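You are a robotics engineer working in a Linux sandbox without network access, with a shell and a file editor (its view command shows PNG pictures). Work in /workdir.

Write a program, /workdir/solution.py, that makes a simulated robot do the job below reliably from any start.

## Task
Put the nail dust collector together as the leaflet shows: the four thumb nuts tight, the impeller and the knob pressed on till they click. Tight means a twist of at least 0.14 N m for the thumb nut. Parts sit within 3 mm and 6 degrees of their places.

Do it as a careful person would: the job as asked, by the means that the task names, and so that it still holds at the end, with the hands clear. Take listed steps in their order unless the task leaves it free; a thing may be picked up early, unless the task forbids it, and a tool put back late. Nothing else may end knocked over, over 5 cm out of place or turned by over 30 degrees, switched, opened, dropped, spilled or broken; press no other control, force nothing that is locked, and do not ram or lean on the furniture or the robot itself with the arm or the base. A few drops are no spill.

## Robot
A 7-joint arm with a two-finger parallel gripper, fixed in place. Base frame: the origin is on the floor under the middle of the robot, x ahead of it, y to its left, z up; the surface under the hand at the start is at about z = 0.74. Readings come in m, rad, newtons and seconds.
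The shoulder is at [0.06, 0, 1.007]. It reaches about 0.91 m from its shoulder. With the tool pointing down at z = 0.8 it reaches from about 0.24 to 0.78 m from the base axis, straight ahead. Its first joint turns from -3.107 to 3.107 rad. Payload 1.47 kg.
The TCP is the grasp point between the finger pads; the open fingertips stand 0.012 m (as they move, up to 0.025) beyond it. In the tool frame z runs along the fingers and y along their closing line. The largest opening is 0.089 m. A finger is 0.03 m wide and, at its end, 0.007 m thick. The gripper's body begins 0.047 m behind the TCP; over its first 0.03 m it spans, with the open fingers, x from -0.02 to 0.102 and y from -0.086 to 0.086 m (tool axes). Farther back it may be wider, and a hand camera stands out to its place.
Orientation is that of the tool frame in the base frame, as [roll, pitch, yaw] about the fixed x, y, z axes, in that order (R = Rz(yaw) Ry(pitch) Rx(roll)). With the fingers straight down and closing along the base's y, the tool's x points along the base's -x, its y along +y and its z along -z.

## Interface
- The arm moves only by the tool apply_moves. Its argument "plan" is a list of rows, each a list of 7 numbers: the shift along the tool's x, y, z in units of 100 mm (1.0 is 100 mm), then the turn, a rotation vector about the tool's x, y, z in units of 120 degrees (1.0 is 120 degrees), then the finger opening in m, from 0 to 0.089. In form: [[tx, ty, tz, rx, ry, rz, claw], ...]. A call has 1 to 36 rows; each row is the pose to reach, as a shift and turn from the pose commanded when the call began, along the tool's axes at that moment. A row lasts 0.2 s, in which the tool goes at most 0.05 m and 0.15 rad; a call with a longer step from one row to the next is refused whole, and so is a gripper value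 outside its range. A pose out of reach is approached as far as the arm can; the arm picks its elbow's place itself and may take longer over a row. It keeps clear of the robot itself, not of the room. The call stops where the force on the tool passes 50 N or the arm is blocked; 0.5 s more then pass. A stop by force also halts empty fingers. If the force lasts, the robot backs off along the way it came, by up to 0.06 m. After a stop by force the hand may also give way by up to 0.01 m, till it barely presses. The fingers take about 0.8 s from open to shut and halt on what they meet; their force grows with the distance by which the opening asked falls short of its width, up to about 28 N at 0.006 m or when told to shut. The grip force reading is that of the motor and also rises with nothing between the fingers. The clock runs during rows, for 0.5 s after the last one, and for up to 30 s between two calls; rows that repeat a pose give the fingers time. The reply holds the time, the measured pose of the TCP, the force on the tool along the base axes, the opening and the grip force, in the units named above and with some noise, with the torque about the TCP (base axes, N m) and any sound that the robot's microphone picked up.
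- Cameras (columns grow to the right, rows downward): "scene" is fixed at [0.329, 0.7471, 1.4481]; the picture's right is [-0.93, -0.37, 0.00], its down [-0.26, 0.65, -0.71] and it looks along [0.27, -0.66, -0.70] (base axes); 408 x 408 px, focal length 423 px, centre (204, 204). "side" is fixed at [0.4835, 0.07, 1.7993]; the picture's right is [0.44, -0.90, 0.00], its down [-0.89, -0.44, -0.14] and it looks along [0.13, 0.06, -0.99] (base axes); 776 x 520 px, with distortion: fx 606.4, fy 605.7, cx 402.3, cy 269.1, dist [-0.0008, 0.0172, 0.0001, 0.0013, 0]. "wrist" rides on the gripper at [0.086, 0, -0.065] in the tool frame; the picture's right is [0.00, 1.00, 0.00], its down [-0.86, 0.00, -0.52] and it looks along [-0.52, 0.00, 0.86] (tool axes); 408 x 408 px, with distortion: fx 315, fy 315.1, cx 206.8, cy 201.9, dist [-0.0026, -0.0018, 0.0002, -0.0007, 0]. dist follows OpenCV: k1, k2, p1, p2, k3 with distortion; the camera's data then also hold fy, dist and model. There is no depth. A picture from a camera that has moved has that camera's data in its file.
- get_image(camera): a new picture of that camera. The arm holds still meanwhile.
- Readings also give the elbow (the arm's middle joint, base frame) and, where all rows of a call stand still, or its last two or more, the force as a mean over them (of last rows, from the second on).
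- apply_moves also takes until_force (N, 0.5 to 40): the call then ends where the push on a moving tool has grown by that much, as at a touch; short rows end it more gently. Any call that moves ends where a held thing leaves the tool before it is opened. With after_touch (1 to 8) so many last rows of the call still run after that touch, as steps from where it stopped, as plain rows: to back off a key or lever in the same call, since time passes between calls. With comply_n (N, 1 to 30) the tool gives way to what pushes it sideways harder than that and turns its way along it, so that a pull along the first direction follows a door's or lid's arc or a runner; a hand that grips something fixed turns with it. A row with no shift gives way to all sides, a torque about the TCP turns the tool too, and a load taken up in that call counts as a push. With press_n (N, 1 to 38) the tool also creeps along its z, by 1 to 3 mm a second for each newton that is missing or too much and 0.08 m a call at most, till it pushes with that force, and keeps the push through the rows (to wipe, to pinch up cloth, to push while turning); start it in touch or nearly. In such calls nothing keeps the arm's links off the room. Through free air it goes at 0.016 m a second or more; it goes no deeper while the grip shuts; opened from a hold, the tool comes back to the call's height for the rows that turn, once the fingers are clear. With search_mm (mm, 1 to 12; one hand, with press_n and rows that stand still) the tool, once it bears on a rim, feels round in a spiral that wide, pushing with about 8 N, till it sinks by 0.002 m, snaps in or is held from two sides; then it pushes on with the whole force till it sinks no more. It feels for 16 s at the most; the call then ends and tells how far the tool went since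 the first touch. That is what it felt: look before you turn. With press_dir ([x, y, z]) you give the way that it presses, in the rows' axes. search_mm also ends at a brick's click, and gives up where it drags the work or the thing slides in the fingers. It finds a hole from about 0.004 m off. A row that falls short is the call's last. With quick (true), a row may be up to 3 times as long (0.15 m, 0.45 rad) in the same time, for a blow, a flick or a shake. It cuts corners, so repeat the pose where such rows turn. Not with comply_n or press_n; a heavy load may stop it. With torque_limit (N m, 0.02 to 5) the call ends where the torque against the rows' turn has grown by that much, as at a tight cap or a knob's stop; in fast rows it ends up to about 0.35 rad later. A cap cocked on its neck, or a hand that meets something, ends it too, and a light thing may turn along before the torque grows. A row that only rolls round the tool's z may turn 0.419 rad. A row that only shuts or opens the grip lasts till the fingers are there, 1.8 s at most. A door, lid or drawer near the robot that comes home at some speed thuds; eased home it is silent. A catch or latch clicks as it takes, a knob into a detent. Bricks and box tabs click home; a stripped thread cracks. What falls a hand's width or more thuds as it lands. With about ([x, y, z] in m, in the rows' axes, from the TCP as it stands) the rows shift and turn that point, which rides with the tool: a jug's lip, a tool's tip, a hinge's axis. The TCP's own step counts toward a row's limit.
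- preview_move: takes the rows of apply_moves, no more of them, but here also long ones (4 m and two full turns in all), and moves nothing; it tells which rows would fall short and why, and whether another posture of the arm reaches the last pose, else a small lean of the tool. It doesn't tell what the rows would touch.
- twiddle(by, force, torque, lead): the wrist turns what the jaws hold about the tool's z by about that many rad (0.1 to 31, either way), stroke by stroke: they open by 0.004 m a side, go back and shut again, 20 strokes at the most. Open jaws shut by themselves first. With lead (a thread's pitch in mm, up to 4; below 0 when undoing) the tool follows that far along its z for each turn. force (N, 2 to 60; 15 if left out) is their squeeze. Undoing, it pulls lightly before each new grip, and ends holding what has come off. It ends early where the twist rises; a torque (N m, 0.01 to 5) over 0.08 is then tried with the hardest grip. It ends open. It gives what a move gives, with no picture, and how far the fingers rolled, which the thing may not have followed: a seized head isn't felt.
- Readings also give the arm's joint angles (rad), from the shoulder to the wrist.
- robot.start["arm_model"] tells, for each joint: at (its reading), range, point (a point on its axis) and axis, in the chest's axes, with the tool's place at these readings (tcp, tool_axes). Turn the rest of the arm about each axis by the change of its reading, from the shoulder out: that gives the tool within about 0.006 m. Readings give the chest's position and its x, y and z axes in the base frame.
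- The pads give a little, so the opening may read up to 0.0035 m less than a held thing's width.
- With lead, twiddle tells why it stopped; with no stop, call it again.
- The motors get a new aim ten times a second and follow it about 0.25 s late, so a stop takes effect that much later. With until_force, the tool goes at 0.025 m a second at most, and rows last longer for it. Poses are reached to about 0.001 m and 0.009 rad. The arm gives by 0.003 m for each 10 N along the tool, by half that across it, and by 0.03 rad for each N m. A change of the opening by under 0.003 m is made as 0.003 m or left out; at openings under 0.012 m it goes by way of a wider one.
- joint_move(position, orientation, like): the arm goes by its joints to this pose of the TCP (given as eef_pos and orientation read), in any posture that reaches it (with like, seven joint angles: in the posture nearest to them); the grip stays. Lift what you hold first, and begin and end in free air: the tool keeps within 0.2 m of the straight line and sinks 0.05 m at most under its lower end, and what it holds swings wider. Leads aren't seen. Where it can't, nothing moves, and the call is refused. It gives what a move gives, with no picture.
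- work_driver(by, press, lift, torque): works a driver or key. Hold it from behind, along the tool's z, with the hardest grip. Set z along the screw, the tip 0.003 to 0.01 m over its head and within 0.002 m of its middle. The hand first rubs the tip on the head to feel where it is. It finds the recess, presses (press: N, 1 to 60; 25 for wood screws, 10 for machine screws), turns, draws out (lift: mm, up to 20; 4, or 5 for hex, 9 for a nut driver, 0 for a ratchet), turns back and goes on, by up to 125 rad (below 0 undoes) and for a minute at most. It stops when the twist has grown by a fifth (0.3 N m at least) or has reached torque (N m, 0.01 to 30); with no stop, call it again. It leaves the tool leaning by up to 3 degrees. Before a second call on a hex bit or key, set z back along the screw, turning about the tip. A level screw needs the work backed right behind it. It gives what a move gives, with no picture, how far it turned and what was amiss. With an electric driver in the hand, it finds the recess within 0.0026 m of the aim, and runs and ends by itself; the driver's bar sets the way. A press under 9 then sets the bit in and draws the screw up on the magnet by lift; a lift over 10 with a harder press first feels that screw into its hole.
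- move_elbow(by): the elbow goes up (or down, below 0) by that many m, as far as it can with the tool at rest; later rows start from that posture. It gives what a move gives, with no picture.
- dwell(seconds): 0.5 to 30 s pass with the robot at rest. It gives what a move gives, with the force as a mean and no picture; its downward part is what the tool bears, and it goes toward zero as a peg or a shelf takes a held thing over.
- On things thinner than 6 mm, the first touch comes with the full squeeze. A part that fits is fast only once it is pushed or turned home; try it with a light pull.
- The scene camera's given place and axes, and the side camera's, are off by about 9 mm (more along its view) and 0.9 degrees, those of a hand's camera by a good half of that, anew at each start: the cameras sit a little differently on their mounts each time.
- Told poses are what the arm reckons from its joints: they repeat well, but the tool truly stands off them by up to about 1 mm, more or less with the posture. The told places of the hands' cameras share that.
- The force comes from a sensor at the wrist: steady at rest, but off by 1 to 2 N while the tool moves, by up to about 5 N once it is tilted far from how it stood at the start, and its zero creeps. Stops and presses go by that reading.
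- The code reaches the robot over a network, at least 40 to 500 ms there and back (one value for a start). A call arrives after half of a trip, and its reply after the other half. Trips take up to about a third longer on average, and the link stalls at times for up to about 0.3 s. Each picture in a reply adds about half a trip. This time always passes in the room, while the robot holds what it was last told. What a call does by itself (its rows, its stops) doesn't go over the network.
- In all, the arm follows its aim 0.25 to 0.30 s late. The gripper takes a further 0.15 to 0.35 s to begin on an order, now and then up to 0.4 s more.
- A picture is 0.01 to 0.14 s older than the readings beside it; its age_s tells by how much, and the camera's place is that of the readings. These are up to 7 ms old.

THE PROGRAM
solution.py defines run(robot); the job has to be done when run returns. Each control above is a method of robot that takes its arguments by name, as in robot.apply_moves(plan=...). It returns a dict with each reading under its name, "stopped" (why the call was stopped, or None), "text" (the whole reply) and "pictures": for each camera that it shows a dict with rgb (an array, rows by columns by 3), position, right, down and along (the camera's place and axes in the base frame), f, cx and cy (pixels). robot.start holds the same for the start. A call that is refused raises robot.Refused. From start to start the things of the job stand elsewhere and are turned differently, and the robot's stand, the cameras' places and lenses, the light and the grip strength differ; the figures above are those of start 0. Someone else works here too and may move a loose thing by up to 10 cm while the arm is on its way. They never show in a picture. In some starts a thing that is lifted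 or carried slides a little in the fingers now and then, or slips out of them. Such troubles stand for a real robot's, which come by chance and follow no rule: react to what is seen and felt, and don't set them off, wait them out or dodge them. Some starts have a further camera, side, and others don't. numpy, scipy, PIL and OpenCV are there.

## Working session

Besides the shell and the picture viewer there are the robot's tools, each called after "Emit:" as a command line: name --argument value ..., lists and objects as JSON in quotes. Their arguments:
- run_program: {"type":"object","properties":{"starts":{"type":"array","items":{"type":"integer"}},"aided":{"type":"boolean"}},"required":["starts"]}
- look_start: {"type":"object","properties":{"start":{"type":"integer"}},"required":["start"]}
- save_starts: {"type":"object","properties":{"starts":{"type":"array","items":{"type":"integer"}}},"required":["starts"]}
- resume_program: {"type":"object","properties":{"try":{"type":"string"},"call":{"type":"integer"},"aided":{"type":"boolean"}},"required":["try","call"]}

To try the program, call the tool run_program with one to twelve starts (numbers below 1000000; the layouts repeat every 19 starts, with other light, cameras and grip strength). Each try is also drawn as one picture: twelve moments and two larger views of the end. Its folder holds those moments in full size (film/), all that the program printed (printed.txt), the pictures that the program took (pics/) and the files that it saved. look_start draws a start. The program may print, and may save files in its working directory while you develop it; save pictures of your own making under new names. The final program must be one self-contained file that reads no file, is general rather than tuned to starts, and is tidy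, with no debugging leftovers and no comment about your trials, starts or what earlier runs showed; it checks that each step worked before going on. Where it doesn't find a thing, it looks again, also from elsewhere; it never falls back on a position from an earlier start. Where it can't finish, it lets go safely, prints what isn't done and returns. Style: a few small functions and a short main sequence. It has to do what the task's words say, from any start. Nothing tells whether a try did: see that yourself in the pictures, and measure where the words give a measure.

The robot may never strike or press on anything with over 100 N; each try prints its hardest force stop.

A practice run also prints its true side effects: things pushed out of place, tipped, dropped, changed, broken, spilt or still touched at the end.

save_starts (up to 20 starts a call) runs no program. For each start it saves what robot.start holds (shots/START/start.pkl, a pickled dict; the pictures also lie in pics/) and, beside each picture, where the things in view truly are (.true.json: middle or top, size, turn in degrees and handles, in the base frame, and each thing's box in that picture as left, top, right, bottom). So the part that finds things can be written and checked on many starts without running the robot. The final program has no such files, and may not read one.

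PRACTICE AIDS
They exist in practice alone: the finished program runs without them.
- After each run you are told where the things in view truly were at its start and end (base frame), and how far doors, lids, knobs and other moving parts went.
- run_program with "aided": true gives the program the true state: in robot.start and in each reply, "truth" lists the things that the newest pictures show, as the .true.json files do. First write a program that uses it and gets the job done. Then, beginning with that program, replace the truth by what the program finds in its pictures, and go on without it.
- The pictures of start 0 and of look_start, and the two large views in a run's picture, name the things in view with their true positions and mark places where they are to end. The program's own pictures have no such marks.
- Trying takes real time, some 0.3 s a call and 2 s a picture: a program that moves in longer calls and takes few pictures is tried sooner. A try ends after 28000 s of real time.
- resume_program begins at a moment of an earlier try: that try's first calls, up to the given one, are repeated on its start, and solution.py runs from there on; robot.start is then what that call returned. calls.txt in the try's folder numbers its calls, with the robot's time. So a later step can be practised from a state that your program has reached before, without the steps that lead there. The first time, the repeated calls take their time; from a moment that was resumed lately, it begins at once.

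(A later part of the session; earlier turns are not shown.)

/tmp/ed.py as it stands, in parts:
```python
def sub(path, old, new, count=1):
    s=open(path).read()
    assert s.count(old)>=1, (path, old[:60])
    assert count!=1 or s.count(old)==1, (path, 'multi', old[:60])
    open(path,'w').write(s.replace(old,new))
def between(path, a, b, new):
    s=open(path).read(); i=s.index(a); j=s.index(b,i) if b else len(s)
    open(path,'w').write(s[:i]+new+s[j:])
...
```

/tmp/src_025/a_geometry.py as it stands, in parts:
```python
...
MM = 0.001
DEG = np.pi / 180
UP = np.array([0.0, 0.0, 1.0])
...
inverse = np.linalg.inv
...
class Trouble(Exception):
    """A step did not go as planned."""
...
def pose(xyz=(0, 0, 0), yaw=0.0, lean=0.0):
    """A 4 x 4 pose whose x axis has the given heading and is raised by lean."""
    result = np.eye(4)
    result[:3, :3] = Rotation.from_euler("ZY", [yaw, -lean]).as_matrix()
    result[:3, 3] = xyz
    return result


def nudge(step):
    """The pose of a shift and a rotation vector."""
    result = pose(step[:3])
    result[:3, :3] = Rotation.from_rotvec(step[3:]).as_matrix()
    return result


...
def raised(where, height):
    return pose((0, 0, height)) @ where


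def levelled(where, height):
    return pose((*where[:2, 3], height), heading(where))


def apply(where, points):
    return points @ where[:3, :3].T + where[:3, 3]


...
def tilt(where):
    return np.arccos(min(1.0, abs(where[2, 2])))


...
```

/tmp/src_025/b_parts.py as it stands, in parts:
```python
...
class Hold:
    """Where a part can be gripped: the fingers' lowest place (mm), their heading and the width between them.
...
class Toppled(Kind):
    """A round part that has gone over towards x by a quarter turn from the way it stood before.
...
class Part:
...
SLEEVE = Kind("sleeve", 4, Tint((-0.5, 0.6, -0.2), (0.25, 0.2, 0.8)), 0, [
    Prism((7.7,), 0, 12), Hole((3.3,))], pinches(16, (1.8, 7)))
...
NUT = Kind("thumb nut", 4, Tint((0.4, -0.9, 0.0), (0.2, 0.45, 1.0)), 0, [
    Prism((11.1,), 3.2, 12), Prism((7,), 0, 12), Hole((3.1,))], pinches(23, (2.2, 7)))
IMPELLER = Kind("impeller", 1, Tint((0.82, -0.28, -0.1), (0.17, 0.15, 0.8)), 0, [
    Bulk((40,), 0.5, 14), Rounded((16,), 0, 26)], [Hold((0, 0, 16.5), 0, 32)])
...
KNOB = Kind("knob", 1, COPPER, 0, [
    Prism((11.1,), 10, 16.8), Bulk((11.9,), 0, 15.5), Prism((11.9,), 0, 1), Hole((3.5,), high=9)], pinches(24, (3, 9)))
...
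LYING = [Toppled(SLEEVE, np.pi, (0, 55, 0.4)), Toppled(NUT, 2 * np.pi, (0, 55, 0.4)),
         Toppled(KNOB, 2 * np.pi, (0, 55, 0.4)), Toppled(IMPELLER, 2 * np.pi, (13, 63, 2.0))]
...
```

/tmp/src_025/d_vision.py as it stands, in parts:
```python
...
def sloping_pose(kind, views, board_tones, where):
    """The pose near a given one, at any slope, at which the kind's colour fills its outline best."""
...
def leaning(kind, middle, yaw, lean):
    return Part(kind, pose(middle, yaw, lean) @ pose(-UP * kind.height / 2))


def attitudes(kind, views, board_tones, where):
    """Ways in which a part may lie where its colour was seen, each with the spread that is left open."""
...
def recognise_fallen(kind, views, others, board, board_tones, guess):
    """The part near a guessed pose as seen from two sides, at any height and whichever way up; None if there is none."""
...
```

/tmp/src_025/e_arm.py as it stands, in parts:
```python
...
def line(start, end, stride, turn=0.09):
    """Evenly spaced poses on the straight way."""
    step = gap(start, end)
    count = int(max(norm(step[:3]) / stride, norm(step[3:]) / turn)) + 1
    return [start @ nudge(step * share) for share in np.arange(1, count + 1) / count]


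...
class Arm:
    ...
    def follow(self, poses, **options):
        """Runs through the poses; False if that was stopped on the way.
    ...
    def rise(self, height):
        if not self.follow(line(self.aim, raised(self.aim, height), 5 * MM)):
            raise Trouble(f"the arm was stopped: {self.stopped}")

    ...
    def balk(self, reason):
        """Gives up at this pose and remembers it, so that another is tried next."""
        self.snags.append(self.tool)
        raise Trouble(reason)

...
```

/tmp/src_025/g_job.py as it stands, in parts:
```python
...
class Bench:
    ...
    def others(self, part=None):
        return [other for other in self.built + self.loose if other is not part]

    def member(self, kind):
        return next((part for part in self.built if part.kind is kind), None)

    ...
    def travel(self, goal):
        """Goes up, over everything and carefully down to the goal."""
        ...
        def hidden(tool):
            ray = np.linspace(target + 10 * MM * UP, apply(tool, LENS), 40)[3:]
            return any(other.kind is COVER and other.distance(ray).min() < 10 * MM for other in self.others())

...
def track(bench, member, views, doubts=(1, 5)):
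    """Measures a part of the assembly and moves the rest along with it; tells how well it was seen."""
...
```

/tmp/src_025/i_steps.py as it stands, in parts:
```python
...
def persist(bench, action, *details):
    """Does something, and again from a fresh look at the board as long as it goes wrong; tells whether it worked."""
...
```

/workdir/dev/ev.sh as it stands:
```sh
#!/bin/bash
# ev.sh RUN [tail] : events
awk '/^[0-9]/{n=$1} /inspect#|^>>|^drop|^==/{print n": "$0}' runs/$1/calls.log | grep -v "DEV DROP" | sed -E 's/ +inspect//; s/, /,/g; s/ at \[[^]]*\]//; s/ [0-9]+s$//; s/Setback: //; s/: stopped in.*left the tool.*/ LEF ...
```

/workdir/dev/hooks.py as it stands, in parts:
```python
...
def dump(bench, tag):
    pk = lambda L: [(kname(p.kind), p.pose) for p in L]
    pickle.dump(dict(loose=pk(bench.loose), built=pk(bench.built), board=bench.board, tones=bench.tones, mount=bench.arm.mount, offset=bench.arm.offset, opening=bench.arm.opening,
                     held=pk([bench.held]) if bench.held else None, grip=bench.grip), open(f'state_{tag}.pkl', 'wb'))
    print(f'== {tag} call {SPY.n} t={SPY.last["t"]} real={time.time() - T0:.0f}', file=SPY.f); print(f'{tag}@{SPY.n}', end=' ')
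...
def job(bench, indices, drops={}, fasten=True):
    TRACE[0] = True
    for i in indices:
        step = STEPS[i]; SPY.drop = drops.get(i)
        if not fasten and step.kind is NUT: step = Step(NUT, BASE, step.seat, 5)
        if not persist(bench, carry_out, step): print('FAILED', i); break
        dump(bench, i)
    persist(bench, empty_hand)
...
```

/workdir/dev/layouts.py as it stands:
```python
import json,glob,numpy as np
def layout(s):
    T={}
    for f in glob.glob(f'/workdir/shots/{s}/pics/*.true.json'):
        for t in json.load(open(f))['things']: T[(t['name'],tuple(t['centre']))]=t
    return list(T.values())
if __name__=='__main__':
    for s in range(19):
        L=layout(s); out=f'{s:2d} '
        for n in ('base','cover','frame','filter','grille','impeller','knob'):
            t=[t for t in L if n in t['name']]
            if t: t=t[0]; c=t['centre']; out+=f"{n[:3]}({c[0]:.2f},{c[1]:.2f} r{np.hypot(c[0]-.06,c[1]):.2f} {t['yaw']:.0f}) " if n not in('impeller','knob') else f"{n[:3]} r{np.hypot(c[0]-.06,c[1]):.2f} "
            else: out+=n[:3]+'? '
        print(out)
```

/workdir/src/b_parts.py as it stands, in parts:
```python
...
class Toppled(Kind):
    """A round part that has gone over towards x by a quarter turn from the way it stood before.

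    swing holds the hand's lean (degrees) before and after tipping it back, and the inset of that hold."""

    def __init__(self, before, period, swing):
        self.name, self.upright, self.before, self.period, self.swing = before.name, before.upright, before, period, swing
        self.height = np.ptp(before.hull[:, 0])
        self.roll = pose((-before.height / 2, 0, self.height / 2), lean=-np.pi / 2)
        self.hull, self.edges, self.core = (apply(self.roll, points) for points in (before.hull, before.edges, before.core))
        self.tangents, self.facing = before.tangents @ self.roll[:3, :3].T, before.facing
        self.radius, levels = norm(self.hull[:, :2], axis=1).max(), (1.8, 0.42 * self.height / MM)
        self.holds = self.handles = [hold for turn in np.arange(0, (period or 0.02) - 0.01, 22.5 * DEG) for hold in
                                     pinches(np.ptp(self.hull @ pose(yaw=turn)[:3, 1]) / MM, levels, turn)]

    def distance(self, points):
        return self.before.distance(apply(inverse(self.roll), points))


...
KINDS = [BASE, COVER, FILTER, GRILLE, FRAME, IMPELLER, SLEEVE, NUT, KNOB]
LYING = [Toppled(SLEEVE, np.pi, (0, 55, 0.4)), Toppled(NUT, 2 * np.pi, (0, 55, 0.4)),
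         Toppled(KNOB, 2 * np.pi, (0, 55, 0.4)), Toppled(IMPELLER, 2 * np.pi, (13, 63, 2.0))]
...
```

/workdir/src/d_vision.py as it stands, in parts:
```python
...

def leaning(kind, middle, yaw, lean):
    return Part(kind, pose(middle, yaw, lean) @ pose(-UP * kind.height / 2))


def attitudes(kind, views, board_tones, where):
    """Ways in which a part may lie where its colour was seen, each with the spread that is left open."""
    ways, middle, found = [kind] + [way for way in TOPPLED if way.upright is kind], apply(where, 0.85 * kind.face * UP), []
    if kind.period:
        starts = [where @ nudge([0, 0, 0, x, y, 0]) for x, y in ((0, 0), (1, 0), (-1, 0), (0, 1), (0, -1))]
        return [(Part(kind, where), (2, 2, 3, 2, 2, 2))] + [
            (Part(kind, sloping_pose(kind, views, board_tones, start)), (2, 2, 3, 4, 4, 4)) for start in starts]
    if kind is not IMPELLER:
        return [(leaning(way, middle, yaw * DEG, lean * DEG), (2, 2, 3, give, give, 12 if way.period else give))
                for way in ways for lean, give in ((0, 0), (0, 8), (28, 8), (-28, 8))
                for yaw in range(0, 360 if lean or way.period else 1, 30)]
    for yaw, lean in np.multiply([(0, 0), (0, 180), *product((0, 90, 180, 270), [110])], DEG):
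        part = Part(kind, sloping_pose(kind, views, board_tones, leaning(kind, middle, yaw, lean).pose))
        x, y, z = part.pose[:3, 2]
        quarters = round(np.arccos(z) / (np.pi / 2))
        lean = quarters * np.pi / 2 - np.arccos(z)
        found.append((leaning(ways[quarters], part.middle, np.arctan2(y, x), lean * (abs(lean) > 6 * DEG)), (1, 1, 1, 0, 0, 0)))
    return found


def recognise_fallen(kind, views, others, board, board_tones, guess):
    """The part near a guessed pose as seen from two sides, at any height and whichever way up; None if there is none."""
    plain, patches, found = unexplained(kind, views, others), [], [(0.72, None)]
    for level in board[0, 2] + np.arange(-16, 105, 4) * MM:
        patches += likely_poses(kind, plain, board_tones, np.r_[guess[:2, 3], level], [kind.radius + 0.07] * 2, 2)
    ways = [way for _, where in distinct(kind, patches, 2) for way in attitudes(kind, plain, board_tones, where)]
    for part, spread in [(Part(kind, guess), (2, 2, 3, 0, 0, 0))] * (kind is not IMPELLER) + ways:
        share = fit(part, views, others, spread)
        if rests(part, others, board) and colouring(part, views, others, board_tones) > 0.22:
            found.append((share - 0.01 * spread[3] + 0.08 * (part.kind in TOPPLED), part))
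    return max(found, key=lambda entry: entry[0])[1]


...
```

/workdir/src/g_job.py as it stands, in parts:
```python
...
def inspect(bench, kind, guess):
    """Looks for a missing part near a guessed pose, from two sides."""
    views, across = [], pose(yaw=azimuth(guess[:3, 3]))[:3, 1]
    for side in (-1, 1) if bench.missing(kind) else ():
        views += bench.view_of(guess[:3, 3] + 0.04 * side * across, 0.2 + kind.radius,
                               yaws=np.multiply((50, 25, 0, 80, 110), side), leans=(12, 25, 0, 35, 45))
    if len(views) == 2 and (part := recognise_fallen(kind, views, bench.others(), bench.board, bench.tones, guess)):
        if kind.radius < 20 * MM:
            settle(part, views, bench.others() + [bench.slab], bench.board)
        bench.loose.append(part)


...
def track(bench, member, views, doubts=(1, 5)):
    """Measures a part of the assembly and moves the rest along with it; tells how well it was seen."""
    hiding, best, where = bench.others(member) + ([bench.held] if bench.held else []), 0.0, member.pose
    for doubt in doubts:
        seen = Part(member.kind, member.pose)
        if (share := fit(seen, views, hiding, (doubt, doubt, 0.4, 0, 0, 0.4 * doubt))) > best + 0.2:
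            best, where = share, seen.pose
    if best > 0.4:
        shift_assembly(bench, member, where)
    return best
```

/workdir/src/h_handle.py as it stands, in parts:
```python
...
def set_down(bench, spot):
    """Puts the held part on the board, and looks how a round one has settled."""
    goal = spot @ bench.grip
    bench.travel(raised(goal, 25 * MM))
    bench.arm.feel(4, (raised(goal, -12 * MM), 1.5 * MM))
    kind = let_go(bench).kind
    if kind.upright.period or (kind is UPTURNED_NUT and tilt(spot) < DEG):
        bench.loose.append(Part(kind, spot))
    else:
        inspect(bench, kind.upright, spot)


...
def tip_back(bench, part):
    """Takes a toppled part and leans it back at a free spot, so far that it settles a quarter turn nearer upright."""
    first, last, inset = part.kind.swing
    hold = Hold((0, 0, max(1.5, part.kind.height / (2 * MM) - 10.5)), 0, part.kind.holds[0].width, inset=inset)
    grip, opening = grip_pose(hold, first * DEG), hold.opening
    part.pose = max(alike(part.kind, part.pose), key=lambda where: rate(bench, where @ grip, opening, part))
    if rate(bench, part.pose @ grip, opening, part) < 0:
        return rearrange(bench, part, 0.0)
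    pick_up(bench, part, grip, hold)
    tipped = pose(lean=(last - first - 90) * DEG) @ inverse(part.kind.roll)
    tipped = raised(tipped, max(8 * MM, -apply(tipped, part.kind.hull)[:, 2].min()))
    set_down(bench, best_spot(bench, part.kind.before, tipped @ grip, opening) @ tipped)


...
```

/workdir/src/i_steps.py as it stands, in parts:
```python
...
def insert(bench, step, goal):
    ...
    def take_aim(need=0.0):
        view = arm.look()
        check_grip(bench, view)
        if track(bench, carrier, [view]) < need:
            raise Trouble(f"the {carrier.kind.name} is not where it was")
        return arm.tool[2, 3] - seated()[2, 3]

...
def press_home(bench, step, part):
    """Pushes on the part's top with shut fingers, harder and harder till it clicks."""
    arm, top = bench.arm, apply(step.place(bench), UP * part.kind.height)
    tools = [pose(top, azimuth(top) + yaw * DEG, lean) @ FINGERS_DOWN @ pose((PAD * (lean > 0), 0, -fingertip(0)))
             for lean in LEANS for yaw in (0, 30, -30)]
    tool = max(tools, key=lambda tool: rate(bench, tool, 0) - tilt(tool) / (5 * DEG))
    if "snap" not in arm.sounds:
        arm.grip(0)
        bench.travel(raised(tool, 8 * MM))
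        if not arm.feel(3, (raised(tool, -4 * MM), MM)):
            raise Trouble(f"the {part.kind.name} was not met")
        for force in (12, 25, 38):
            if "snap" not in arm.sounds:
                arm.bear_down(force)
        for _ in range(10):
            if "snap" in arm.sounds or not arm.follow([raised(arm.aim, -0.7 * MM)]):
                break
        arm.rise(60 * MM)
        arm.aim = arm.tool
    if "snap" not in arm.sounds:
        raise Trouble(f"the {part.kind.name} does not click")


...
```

View /workdir/v/a.png

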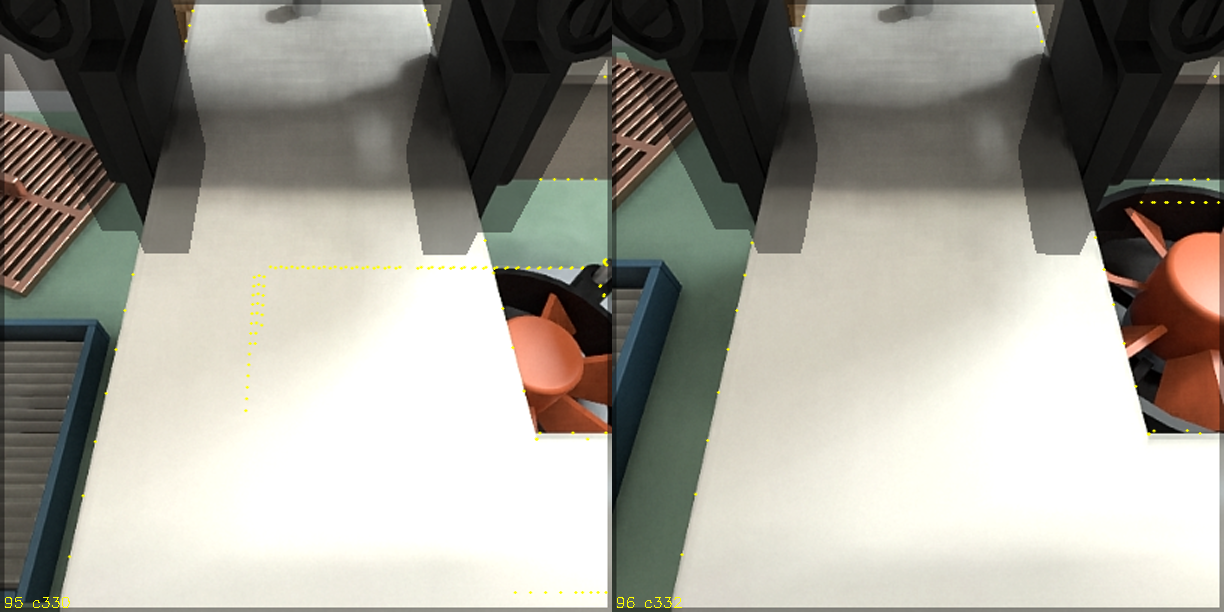

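```bash
cd /workdir; grep -n -A14 "^def tip_back" /tmp/src_024/h_handle.py | head -20; cat dev/ed.py; cat dev/t_insp.py | head -50; cat dev/build.sh
```

```text
106:def tip_back(bench, part):
107-    """Takes a toppled part and leans it back at a free spot, so far that it settles a quarter turn nearer upright."""
108-    first, last, inset = (0, 55, 0.4) if part.kind in LYING else (-15, 63, 1.0)
109-    hold = Hold((0, 0, 1.5), 0, part.kind.holds[0].width, inset=inset)
110-    grip, opening = grip_pose(hold, first * DEG), hold.opening
111-    part.pose = max(alike(part.kind, part.pose), key=lambda where: rate(bench, where @ grip, opening, part))
112-    if rate(bench, part.pose @ grip, opening, part) < 0:
113-        return rearrange(bench, part, 0.0)
114-    pick_up(bench, part, grip, hold)
115-    tipped = pose(UP * 8 * MM, lean=(last - first - 90) * DEG) @ inverse(part.kind.roll)
116-    set_down(bench, best_spot(bench, part.kind.before, tipped @ grip, opening) @ tipped)
117-
118-
119-def rearrange(bench, part, yaw):
120-    """Moves a part to a free spot nearer the robot, turned as far as may be to the given heading."""
def sub(path, old, new, count=1):
    s=open(path).read()
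    assert s.count(old)>=1, (path, old[:60])
    assert count!=1 or s.count(old)==1, (path, 'multi', old[:60])
    open(path,'w').write(s.replace(old,new))
def between(path, a, b, new):
    s=open(path).read(); i=s.index(a); j=s.index(b,i) if b else len(s)
    open(path,'w').write(s[:i]+new+s[j:])
A,B,C,D,E,F,G,H,I=['/workdir/src/'+n+'.py' for n in 'a_geometry b_parts c_hand d_vision e_arm f_plan g_job h_handle i_steps'.split()]
import sys,time; sys.path.insert(0,'/workdir/dev')
from data import *
import data
N=NAMES
def nm(k): return k.name+('_L' if k in LYING else '_I' if k in TOPPLED else '')
_fit=data.fit; log=[]
def spy(part,views,others,spread,axes=np.eye(4)):
    s=_fit(part,views,others,spread,axes); log.append((s,nm(part.kind),spread[3],part)); return s
data.fit=spy
for run in sys.argv[1:]:
    run,*only=run.split(':')
    L=pickle.load(open(f'/workdir/runs/{run}/log.pkl','rb')); d=pickle.load(open(f'/workdir/runs/{run}/state_r.pkl','rb'))
    for i,p in enumerate(L):
        if 'inspect' not in p or only and str(i) not in only: continue
        q=p['inspect']; kind=N[q['kind']]
        if kind in (COVER,FILTER,GRILLE,FRAME) and not only: continue
        vs=[View(x,d['mount'],toolof(x)@d['offset'],x['o']['gripper_width']) for x in L[i-1:i+1]]
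        others=[Part(N[n],T) for n,T in q['others']]; log.clear(); t=time.time()
        guess=q['guess'] if 'guess' in q else pose(q['place']); level=d['board'][0,2]
        part=data.recognise_fallen(kind,vs,others,d['board'],d['tones'],guess)
        z0=part and part.middle[2]
        if part and kind.radius<.02: data.settle(part,vs,others+[fakebench([],[],d['board']).slab],d['board']); print(f'dz{(part.middle[2]-z0)*1000:+.1f}',end=' ')
        T=[t for x in L[i-1:i+1] for t in x['truth'] or [] if any(n in t['name'] and k is kind for n,k in KD.items()) and all(norm(o.middle-t['centre'])>.005 for o in others if o.kind.upright is kind)]
        T=min(T,key=lambda t:norm(t['centre'][:2]-guess[:2,3])) if T else None
        best={}
        for s,n,g,pp in log:
            if rests(pp,others,d['board']): best[n[-2:] if '_' in n else 'U',g]=max(best.get((n[-2:] if '_' in n else 'U',g),0),s)
        ok = (part is None and (T is None or norm(T['centre'][:2]-guess[:2,3])>.07)) or (part and T and norm(part.middle-T['centre'])<.003 and (abs({'_L':90,'_I':180}.get(nm(part.kind)[-2:],tilt(part.pose)/DEG)-T['tilt'])<(20 if part.kind.radius<.02 or '_' in nm(part.kind) else 5) or kind is SLEEVE and T['tilt']==180 and part.kind is SLEEVE))
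        print('ok ' if ok else 'BAD',run[4:],i,part and (nm(part.kind),(part.middle*1000).round(1).tolist(),f'y{heading(part.pose)/DEG:.0f} t{tilt(part.pose)/DEG:.0f}'),T and (T['centre'],T['yaw'],T['tilt']),f'{time.time()-t:.0f}s',flush=True)
#!/bin/bash
# build.sh            -> final solution.py
# build.sh MAIN [STATE.pkl] -> dev build with hooks (STATE embedded)
cd /workdir
if [ -z "$1" ]; then cat src/*.py > solution.py; else
cat src/*.py dev/hooks.py $1 > solution.py
if [ -n "$2" ]; then python -c "print('STATE = pickle.loads(%r)' % open('$2','rb').read())" >> solution.py; fi
fi
python -m py_compile solution.py && wc -l solution.py
```

```bash
cd /workdir
cat > /tmp/e1.py <<'EOF'
exec(open('/workdir/dev/ed.py').read())
sub(B,'''    """A round part that has gone over towards x by a quarter turn from the way it stood before.

    swing holds the hand's lean (degrees) before and after tipping it back, and the inset of that hold."""

    def __init__(self, before, period, swing):
        self.name, self.upright, self.before, self.period, self.swing = before.name, before.upright, before, period, swing
''','''    """A round part that has gone over towards x by a quarter turn from the way it stood before."""

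    def __init__(self, before, period):
        self.name, self.upright, self.before, self.period = before.name, before.upright, before, period
''')
between(B,'LYING = [Toppled(SLEEVE',None,'''LYING = [Toppled(SLEEVE, np.pi), Toppled(NUT, 2 * np.pi), Toppled(KNOB, 2 * np.pi)]
UPTURNED_NUT, UPTURNED_KNOB = (Toppled(kind, 0) for kind in LYING[1:])
TOPPLED = LYING + [UPTURNED_NUT, UPTURNED_KNOB]
SMALL = 20 * MM
''')
sub(H,'''    first, last, inset = part.kind.swing
    hold = Hold((0, 0, max(1.5, part.kind.height / (2 * MM) - 10.5)), 0, part.kind.holds[0].width, inset=inset)
''','''    first, last, inset = (0, 55, 0.4) if part.kind in LYING else (-15, 63, 1.0)
    hold = Hold((0, 0, 1.5), 0, part.kind.holds[0].width, inset=inset)
''')
sub(H,'''    tipped = pose(lean=(last - first - 90) * DEG) @ inverse(part.kind.roll)
    tipped = raised(tipped, max(8 * MM, -apply(tipped, part.kind.hull)[:, 2].min()))
''','''    tipped = pose(UP * 8 * MM, lean=(last - first - 90) * DEG) @ inverse(part.kind.roll)
''')
sub(H,'''    bench.travel(raised(goal, 25 * MM))
''','''    bench.travel(raised(goal, 22 * MM + bench.held.kind.radius / 3))
''')
between(D,'def attitudes(','def recognise_fallen(','''def attitudes(kind, views, board_tones, where):
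    """Ways in which a part may lie where its colour was seen, each with the spread that is left open."""
    if kind.radius < SMALL:
        middle = apply(where, 0.85 * kind.face * UP)
        return [(Part(way, pose(middle, yaw * DEG, lean * DEG) @ pose(-UP * way.height / 2)),
                 (2, 2, 3, give, give, 12 if way.period else give))
                for way in [kind] + TOPPLED if way.upright is kind
                for lean, give in ((0, 0), (0, 8), (28, 8), (-28, 8)) for yaw in range(0, 360 if lean or way.period else 1, 30)]
    slopes = [sloping_pose(kind, views, board_tones, where @ nudge([0, 0, 0, x, y, 0]))
              for x, y in ((0, 0), (1, 0), (-1, 0), (0, 1), (0, -1))]
    if kind is IMPELLER:
        return [(Part(kind, slope if tilt(slope) > 6 * DEG else levelled(slope, slope[2, 3])), (1, 1, 1, 0, 0, 0))
                for slope in slopes if slope[2, 2] > 0.3]
    return [(Part(kind, where), (2, 2, 3, 2, 2, 2))] + [(Part(kind, slope), (2, 2, 3, 4, 4, 4)) for slope in slopes]


''')
between(D,'def leaning(','def attitudes(','')
sub(G,'kind.radius < 20 * MM','kind.radius < SMALL')
sub(G,'''    """Measures a part of the assembly and moves the rest along with it; tells how well it was seen."""
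    hiding, best, where = bench.others(member) + ([bench.held] if bench.held else []), 0.0, member.pose
''','''    """Measures a part of the assembly and moves the rest along with it; tells how well it matched, 0 if hidden."""
    hiding, best, where = bench.others(member) + ([bench.held] if bench.held else []), -1.0, member.pose
''')
sub(I,'''        if track(bench, carrier, [view]) < need:
            raise Trouble(f"the {carrier.kind.name} is not where it was")
''','''        if 0 < track(bench, carrier, [view]) < need:
            arm.balk(f"the {carrier.kind.name} is not where it was")
''')
sub(I,'''        arm.rise(60 * MM)
''','''        arm.follow(line(arm.aim, raised(arm.aim, 70 * MM), 5 * MM))
''')
EOF
python /tmp/e1.py; grep -n "leaning\|UPTURNED_IMP\|swing" dev/*.py src/*.py | grep -v "c_hand\|e_arm" | head; grep -c "inspect#.* impeller" runs/025_start{1,3,4,7,8}/calls.log
```

```text
dev/arm0.py:21:        swing = np.arctan2(wrist[1], wrist[0])
dev/arm0.py:25:        forearm = pose(yaw=swing, lean=np.pi / 2 - lift - bend - 0.4)[:3, 0]
dev/arm0.py:26:    across, hinge = pose(yaw=swing)[:3, 1], np.cross(forearm, along)
dev/arm0.py:27:    joints = [swing, lift, 0.0, bend + 0.4,
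runs/025_start1/calls.log:18
runs/025_start3/calls.log:14
runs/025_start4/calls.log:42
runs/025_start7/calls.log:15
runs/025_start8/calls.log:25
```

```bash
cd /workdir; for s in 1 3 4 7 8; do echo -n "025_start$s"; grep "inspect#.* impeller.*-> [a-z]" runs/025_start$s/calls.log | sed -E 's/.*inspect#([0-9]+) .*/:\1/' | head -9 | tr -d '\n'; echo; done > /tmp/l.txt; cat /tmp/l.txt; (head -2 /tmp/l.txt | xargs python dev/t_insp.py > /tmp/o1.txt 2>&1 &  tail -3 /tmp/l.txt | xargs timeout 560 python dev/t_insp.py > /tmp/o2.txt 2>&1; wait); cut -c1-150 /tmp/o1.txt /tmp/o2.txt | head -50
```

```text
025_start1:34:37:43:46:52:55:61:64:70
025_start3:42:48:51:57:60:66:69:75:81
025_start4:34:37:43:49:55:61:74:96:118
025_start7:43:46:49:52:55:58:61:64:95
025_start8:43:46:52:55:61:83:86:89:92
ok  start1 34 ('impeller', [548.7, 384.1, 788.8], 'y-3 t37') ([0.549, 0.383, 0.789], -118.0, 37) 8s
ok  start1 37 ('impeller', [444.7, 417.7, 760.0], 'y-5 t0') ([0.446, 0.417, 0.761], -107.0, 0) 6s
ok  start1 43 ('impeller', [606.5, 335.2, 812.8], 'y27 t21') ([0.608, 0.334, 0.814], -130.0, 22) 6s
ok  start1 46 ('impeller', [445.2, 418.5, 759.7], 'y-6 t0') ([0.446, 0.417, 0.761], -108.0, 0) 6s
ok  start1 52 ('impeller', [499.7, 383.1, 765.2], 'y-11 t9') ([0.501, 0.382, 0.766], -112.0, 9) 6s
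ok  start1 55 ('impeller', [444.5, 418.0, 760.0], 'y-17 t0') ([0.446, 0.417, 0.761], -119.0, 0) 5s
ok  start1 61 ('impeller', [601.4, 337.1, 814.9], 'y-32 t11') ([0.603, 0.336, 0.816], -135.0, 11) 5s
ok  start1 64 ('impeller', [445.0, 418.5, 759.9], 'y-16 t0') ([0.446, 0.418, 0.761], -118.0, 0) 5s
ok  start1 70 ('impeller', [520.9, 388.5, 772.8], 'y-37 t20') ([0.522, 0.387, 0.773], -137.0, 20) 6s
ok  start3 42 ('impeller', [713.1, 348.3, 760.0], 'y15 t0') ([0.713, 0.347, 0.761], -139.0, 0) 5s
ok  start3 48 ('impeller', [719.2, 319.2, 771.4], 'y9 t18') ([0.719, 0.318, 0.772], -145.0, 18) 5s
ok  start3 51 ('impeller', [565.9, 161.0, 760.0], 'y17 t0') ([0.566, 0.16, 0.761], 121.0, 0) 5s
ok  start3 57 ('impeller', [632.9, 217.8, 776.5], 'y-11 t26') ([0.633, 0.217, 0.777], 141.0, 27) 7s
ok  start3 60 ('impeller', [566.0, 179.4, 759.5], 'y8 t0') ([0.567, 0.179, 0.761], -94.0, 0) 7s
ok  start3 66 ('impeller', [619.6, 209.9, 772.2], 'y-29 t19') ([0.619, 0.208, 0.772], -130.0, 19) 5s
ok  start3 69 ('impeller', [567.2, 159.5, 759.9], 'y-2 t0') ([0.567, 0.159, 0.761], -155.0, 0) 6s
ok  start3 75 ('impeller', [584.7, 184.0, 760.3], 'y17 t0') ([0.585, 0.183, 0.761], 171.0, 0) 5s
ok  start3 81 ('impeller', [627.0, 169.9, 774.3], 'y-2 t21') ([0.627, 0.169, 0.775], -155.0, 23) 5s
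ok  start4 34 ('impeller', [660.0, 181.5, 812.9], 'y36 t21') ([0.659, 0.182, 0.814], -121.0, 23) 9s
ok  start4 37 ('impeller', [480.9, 364.0, 760.8], 'y2 t0') ([0.48, 0.365, 0.761], -151.0, 0) 8s
ok  start4 43 ('impeller', [621.4, 257.9, 799.8], 'y-5 t51') ([0.62, 0.258, 0.8], -169.0, 54) 7s
BAD start4 49 ('impeller', [621.3, 257.9, 799.1], 'y-5 t49') ([0.62, 0.258, 0.8], -169.0, 54) 6s
ok  start4 55 ('impeller', [621.7, 256.9, 800.2], 'y-4 t52') ([0.62, 0.258, 0.8], -169.0, 55) 5s
BAD start4 61 ('impeller', [621.4, 257.1, 799.1], 'y-5 t48') ([0.62, 0.258, 0.8], -169.0, 55) 5s
BAD start4 74 ('impeller', [617.8, 259.3, 792.2], 'y-4 t54') ([0.62, 0.258, 0.8], -169.0, 55) 5s
BAD start4 96 ('impeller', [622.5, 256.1, 799.9], 'y-4 t41') ([0.62, 0.257, 0.8], -169.0, 56) 5s
BAD start4 118 None ([0.62, 0.257, 0.8], -169.0, 56) 5s
ok  start7 43 None ([0.584, 0.264, 0.763], 135.0, 175) 6s
BAD start7 46 None ([0.541, 0.335, 0.761], 174.0, 180) 5s
BAD start7 49 None ([0.54, 0.331, 0.761], -47.0, 180) 6s
BAD start7 52 None ([0.557, 0.344, 0.761], 132.0, 180) 7s
BAD start7 55 None ([0.529, 0.323, 0.761], -109.0, 180) 6s
BAD start7 58 None ([0.551, 0.342, 0.761], 91.0, 180) 7s
BAD start7 61 None ([0.544, 0.319, 0.761], -142.0, 180) 8s
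BAD start7 64 None ([0.551, 0.331, 0.761], 3.0, 180) 6s
BAD start7 95 None ([0.531, 0.327, 0.761], 146.0, 180) 5s
BAD start8 43 ('impeller', [553.0, 300.2, 777.4], 'y18 t20') ([0.554, 0.301, 0.777], -134.0, 30) 4s
ok  start8 46 ('impeller', [428.4, 414.8, 762.0], 'y-22 t0') ([0.429, 0.416, 0.761], -72.0, 0) 4s
ok  start8 52 ('impeller', [618.4, 214.5, 808.0], 'y27 t23') ([0.619, 0.215, 0.807], -130.0, 27) 5s
ok  start8 55 ('impeller', [428.8, 414.4, 762.0], 'y-14 t0') ([0.429, 0.416, 0.761], -13.0, 0) 5s
ok  start8 61 None ([0.6, 0.305, 0.773], 71.0, 136) 5s
BAD start8 83 None ([0.6, 0.305, 0.773], 71.0, 136) 5s
BAD start8 86 None ([0.431, 0.418, 0.761], -20.0, 180) 5s
BAD start8 89 None ([0.477, 0.37, 0.761], -161.0, 180) 4s
BAD start8 92 None ([0.496, 0.375, 0.761], 70.0, 180) 4s
```

```bash
cd /workdir; dev/ev.sh 025_start6 60 150 | grep -n -B8 -m1 "out of reach" | head -14; dev/ev.sh 025_start15 90 150 | grep -n -B8 -m1 "out of reach" | head -14; cat dev/t_fetch.py | head -30; cat dev/data.py | head -60
```

```text
30-297:#95 thumb nut -> thumb nut_L [0.5893,0.1474,0.7579] y-94 t0 truth[0.59,0.148,0.759] y-3.0 t90
31-297: >> tip_back thumb nut_L
32-312:#98 thumb nut -> thumb nut [0.5666,0.2282,0.7527] y0 t0 truth[0.567,0.229,0.754] y75.0 t0
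33-318: drop thumb nut 0.94
34-332:#104 thumb nut -> None
35-342:#109 thumb nut -> thumb nut_L [0.7403,0.3202,0.7597] y-108 t0 truth[0.742,0.32,0.759] y-19.0 t90
36-342: >> tip_back thumb nut_L
37-342: >> rearrange thumb nut_L
38:342: >> the thumb nut is out of reach.
34-353: drop thumb nut 0.68
35-367:#106 thumb nut -> None
36-377:#111 thumb nut -> None
37-388:#116 thumb nut -> thumb nut [0.6486,0.1687,0.7703] y0 t0 truth[0.65,0.168,0.774] y139.0 t180
38-396: drop thumb nut 0.94
39-410:#122 thumb nut -> thumb nut_L [0.7345,0.1205,0.7781] y-63 t0 truth[0.736,0.12,0.779] y27.0 t90
40-410: >> tip_back thumb nut_L
41-410: >> rearrange thumb nut_L
42:410: >> the thumb nut is out of reach.
import sys,time; sys.path.insert(0,'/workdir/dev')
import data
from data import *
from t_plan import world
LOG=[]
def pick_up(b,part,grip,hold):
    b.loose.remove(part); b.held,b.grip=part,grip; LOG.append(f'pick {kname(part.kind)} h{part.kind.handles.index(hold) if hold in part.kind.handles else "t"} lean{tilt(grip)/DEG:.0f} at{part.pose[:2,3].round(3).tolist()} y{heading(part.pose)/DEG:.0f} rate{rate(b,part.pose@grip,hold.width*MM+FINGER_ROOM):.1f}')
def set_down(b,spot):
    k=b.held.kind; b.held=None
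    if tilt(spot)>.1: k=k.before; spot=pose((*spot[:2,3],b.centre[2]),heading(spot))
    b.loose.append(Part(k,spot)); LOG.append(f'put {spot[:2,3].round(3).tolist()} y{heading(spot)/DEG:.0f}')
class A:
    snags=[]; aim=np.eye(4)
    def feel(s,f,leg): s.shift=leg[0]
def let_go(b):
    p=b.held; b.held=None; p.pose=b.arm.shift@p.pose; LOG.append(f'drag {p.pose[:2,3].round(3).tolist()}'); return p
data.take_hold=data.pick_up=pick_up; data.set_down,data.let_go=set_down,let_go
def try_fetch(b,st):
    LOG.clear(); b.arm=A(); t=time.time()
    try: data.fetch(b,st.kind,st.place(b)); LOG.append('OK')
    except Trouble as e: LOG.append(f'TROUBLE {e}')
    return ' | '.join(LOG)+f' {time.time()-t:.0f}s'
if __name__=='__main__':
  for s in map(int,sys.argv[1:]):
    b=world(s)
    for st in STEPS[:10]:
        p=next(p for p in b.loose if p.kind is st.kind); b.loose.remove(p); p.pose=st.place(b); b.built.append(p)
    print(s,try_fetch(b,STEPS[10]),flush=True)
import pickle,sys,numpy as np,cv2,glob
exec(''.join(open(f).read() for f in sorted(glob.glob('/workdir/src/*.py'))),globals())
KD=dict(base=BASE,sleeve=SLEEVE,frame=FRAME,nut=NUT,impeller=IMPELLER,cover=COVER,filter=FILTER,grille=GRILLE,knob=KNOB)
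def load(s):
    if s==12: return pickle.load(open('/workdir/runs/004_start12/log.pkl','rb'))[:17]+pickle.load(open('/workdir/runs/003_start12/log.pkl','rb'))
    return pickle.load(open(f'/workdir/runs/011_start{s}/log.pkl','rb'))[:-2]
def tpart(t):
    for n,k in KD.items():
        if n in t['name']:
            c=t['centre']; return Part(k,pose((c[0],c[1],t['foot_top_z'][0]),t['yaw']*DEG))
def tparts(L):
    T={}
    for p in L:
        for t in p.get('truth') or []: T[(t['name'],tuple(t['centre']))]=t
    return [p for p in map(tpart,T.values()) if p]
def toolof(p):
    T=pose(p['p']); T[:3,:3]=p['R']; return T
def mkview(p,mount=np.eye(4)):
    v=View(p,mount,toolof(p),p['o'].get('gripper_width',.089)); v.rgb=p['rgb']; return v
def overlay(v,parts,scale=3,allparts=None,crop=None,gain=1.3):
    im=cv2.resize(np.clip(v.rgb[...,::-1]*gain*(0.6+0.4*v.clear[...,None]),0,255).astype(np.uint8),None,fx=scale,fy=scale,interpolation=cv2.INTER_CUBIC)
    allp=[]
    for q in parts:
        P=apply(q.pose,q.kind.edges); s=v.sees(P,allparts or parts); uv=(v.project(P[s])+.5)*scale-.5; allp.append(uv)
        for u in uv: cv2.circle(im,(int(round(u[0]*16)),int(round(u[1]*16))),14,(0,255,255) if q.kind is not NUT else (255,0,255),-1,cv2.LINE_AA,4)
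    if crop:
        uv=np.vstack(allp); c=(uv.min(0)+uv.max(0))/2 if len(uv) else np.array([200,200])*scale
        im=cv2.getRectSubPix(im,(crop,crop),(round(c[0])+.5,round(c[1])+.5))
    return np.ascontiguousarray(im[::-1,::-1])
def grid(ims,cols,out='/workdir/v/a.png'):
    ims=list(ims)
    while len(ims)%cols: ims.append(ims[0]*0)
    cv2.imwrite(out,np.vstack([np.hstack(ims[i:i+cols]) for i in range(0,len(ims),cols)]))
def kname(k): return k.name + ('_L' if k in LYING else '_I' if k in TOPPLED else '')
NAMES={kname(k):k for k in KINDS+TOPPLED}
class FakeArm: snags=[]
def fakebench(built,loose,board):
    b=Bench.__new__(Bench); b.arm=FakeArm(); b.built=built; b.loose=loose; b.held=b.grip=None; b.board=np.array(board)
    b.slab=Part(Shape([Prism(tuple(np.ptp(b.board, axis=0)[:2] / (2 * MM) + 4), -BOARD_THICKNESS / MM, 0)]), pose(b.centre)); return b
```

```bash
cd /workdir; cat > dev/m13.py <<'EOF'
def dev_main(bench):
    global ATTEMPTS
    ATTEMPTS = 6; CAP[0] = 2700
    persist(bench, get_ready); dump(bench, 'r')
    job(bench, [0, 1, 2, 3, 4, 9, 10, 11, 12, 13])
EOF
dev/build.sh dev/m13.py; python dev/t_plan.py 12 2>&1 | tail -3 | cut -c1-200
```

```text
1529 solution.py
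12:  sle:0 sle:0 sle:0 sle:0 fan:0/h3 thu:0[0,150] thu:0[0,150] thu:0[0,150] thu:0[0,150] imp:0 cov:0 fil:0 gri:0 kno:0 7
```

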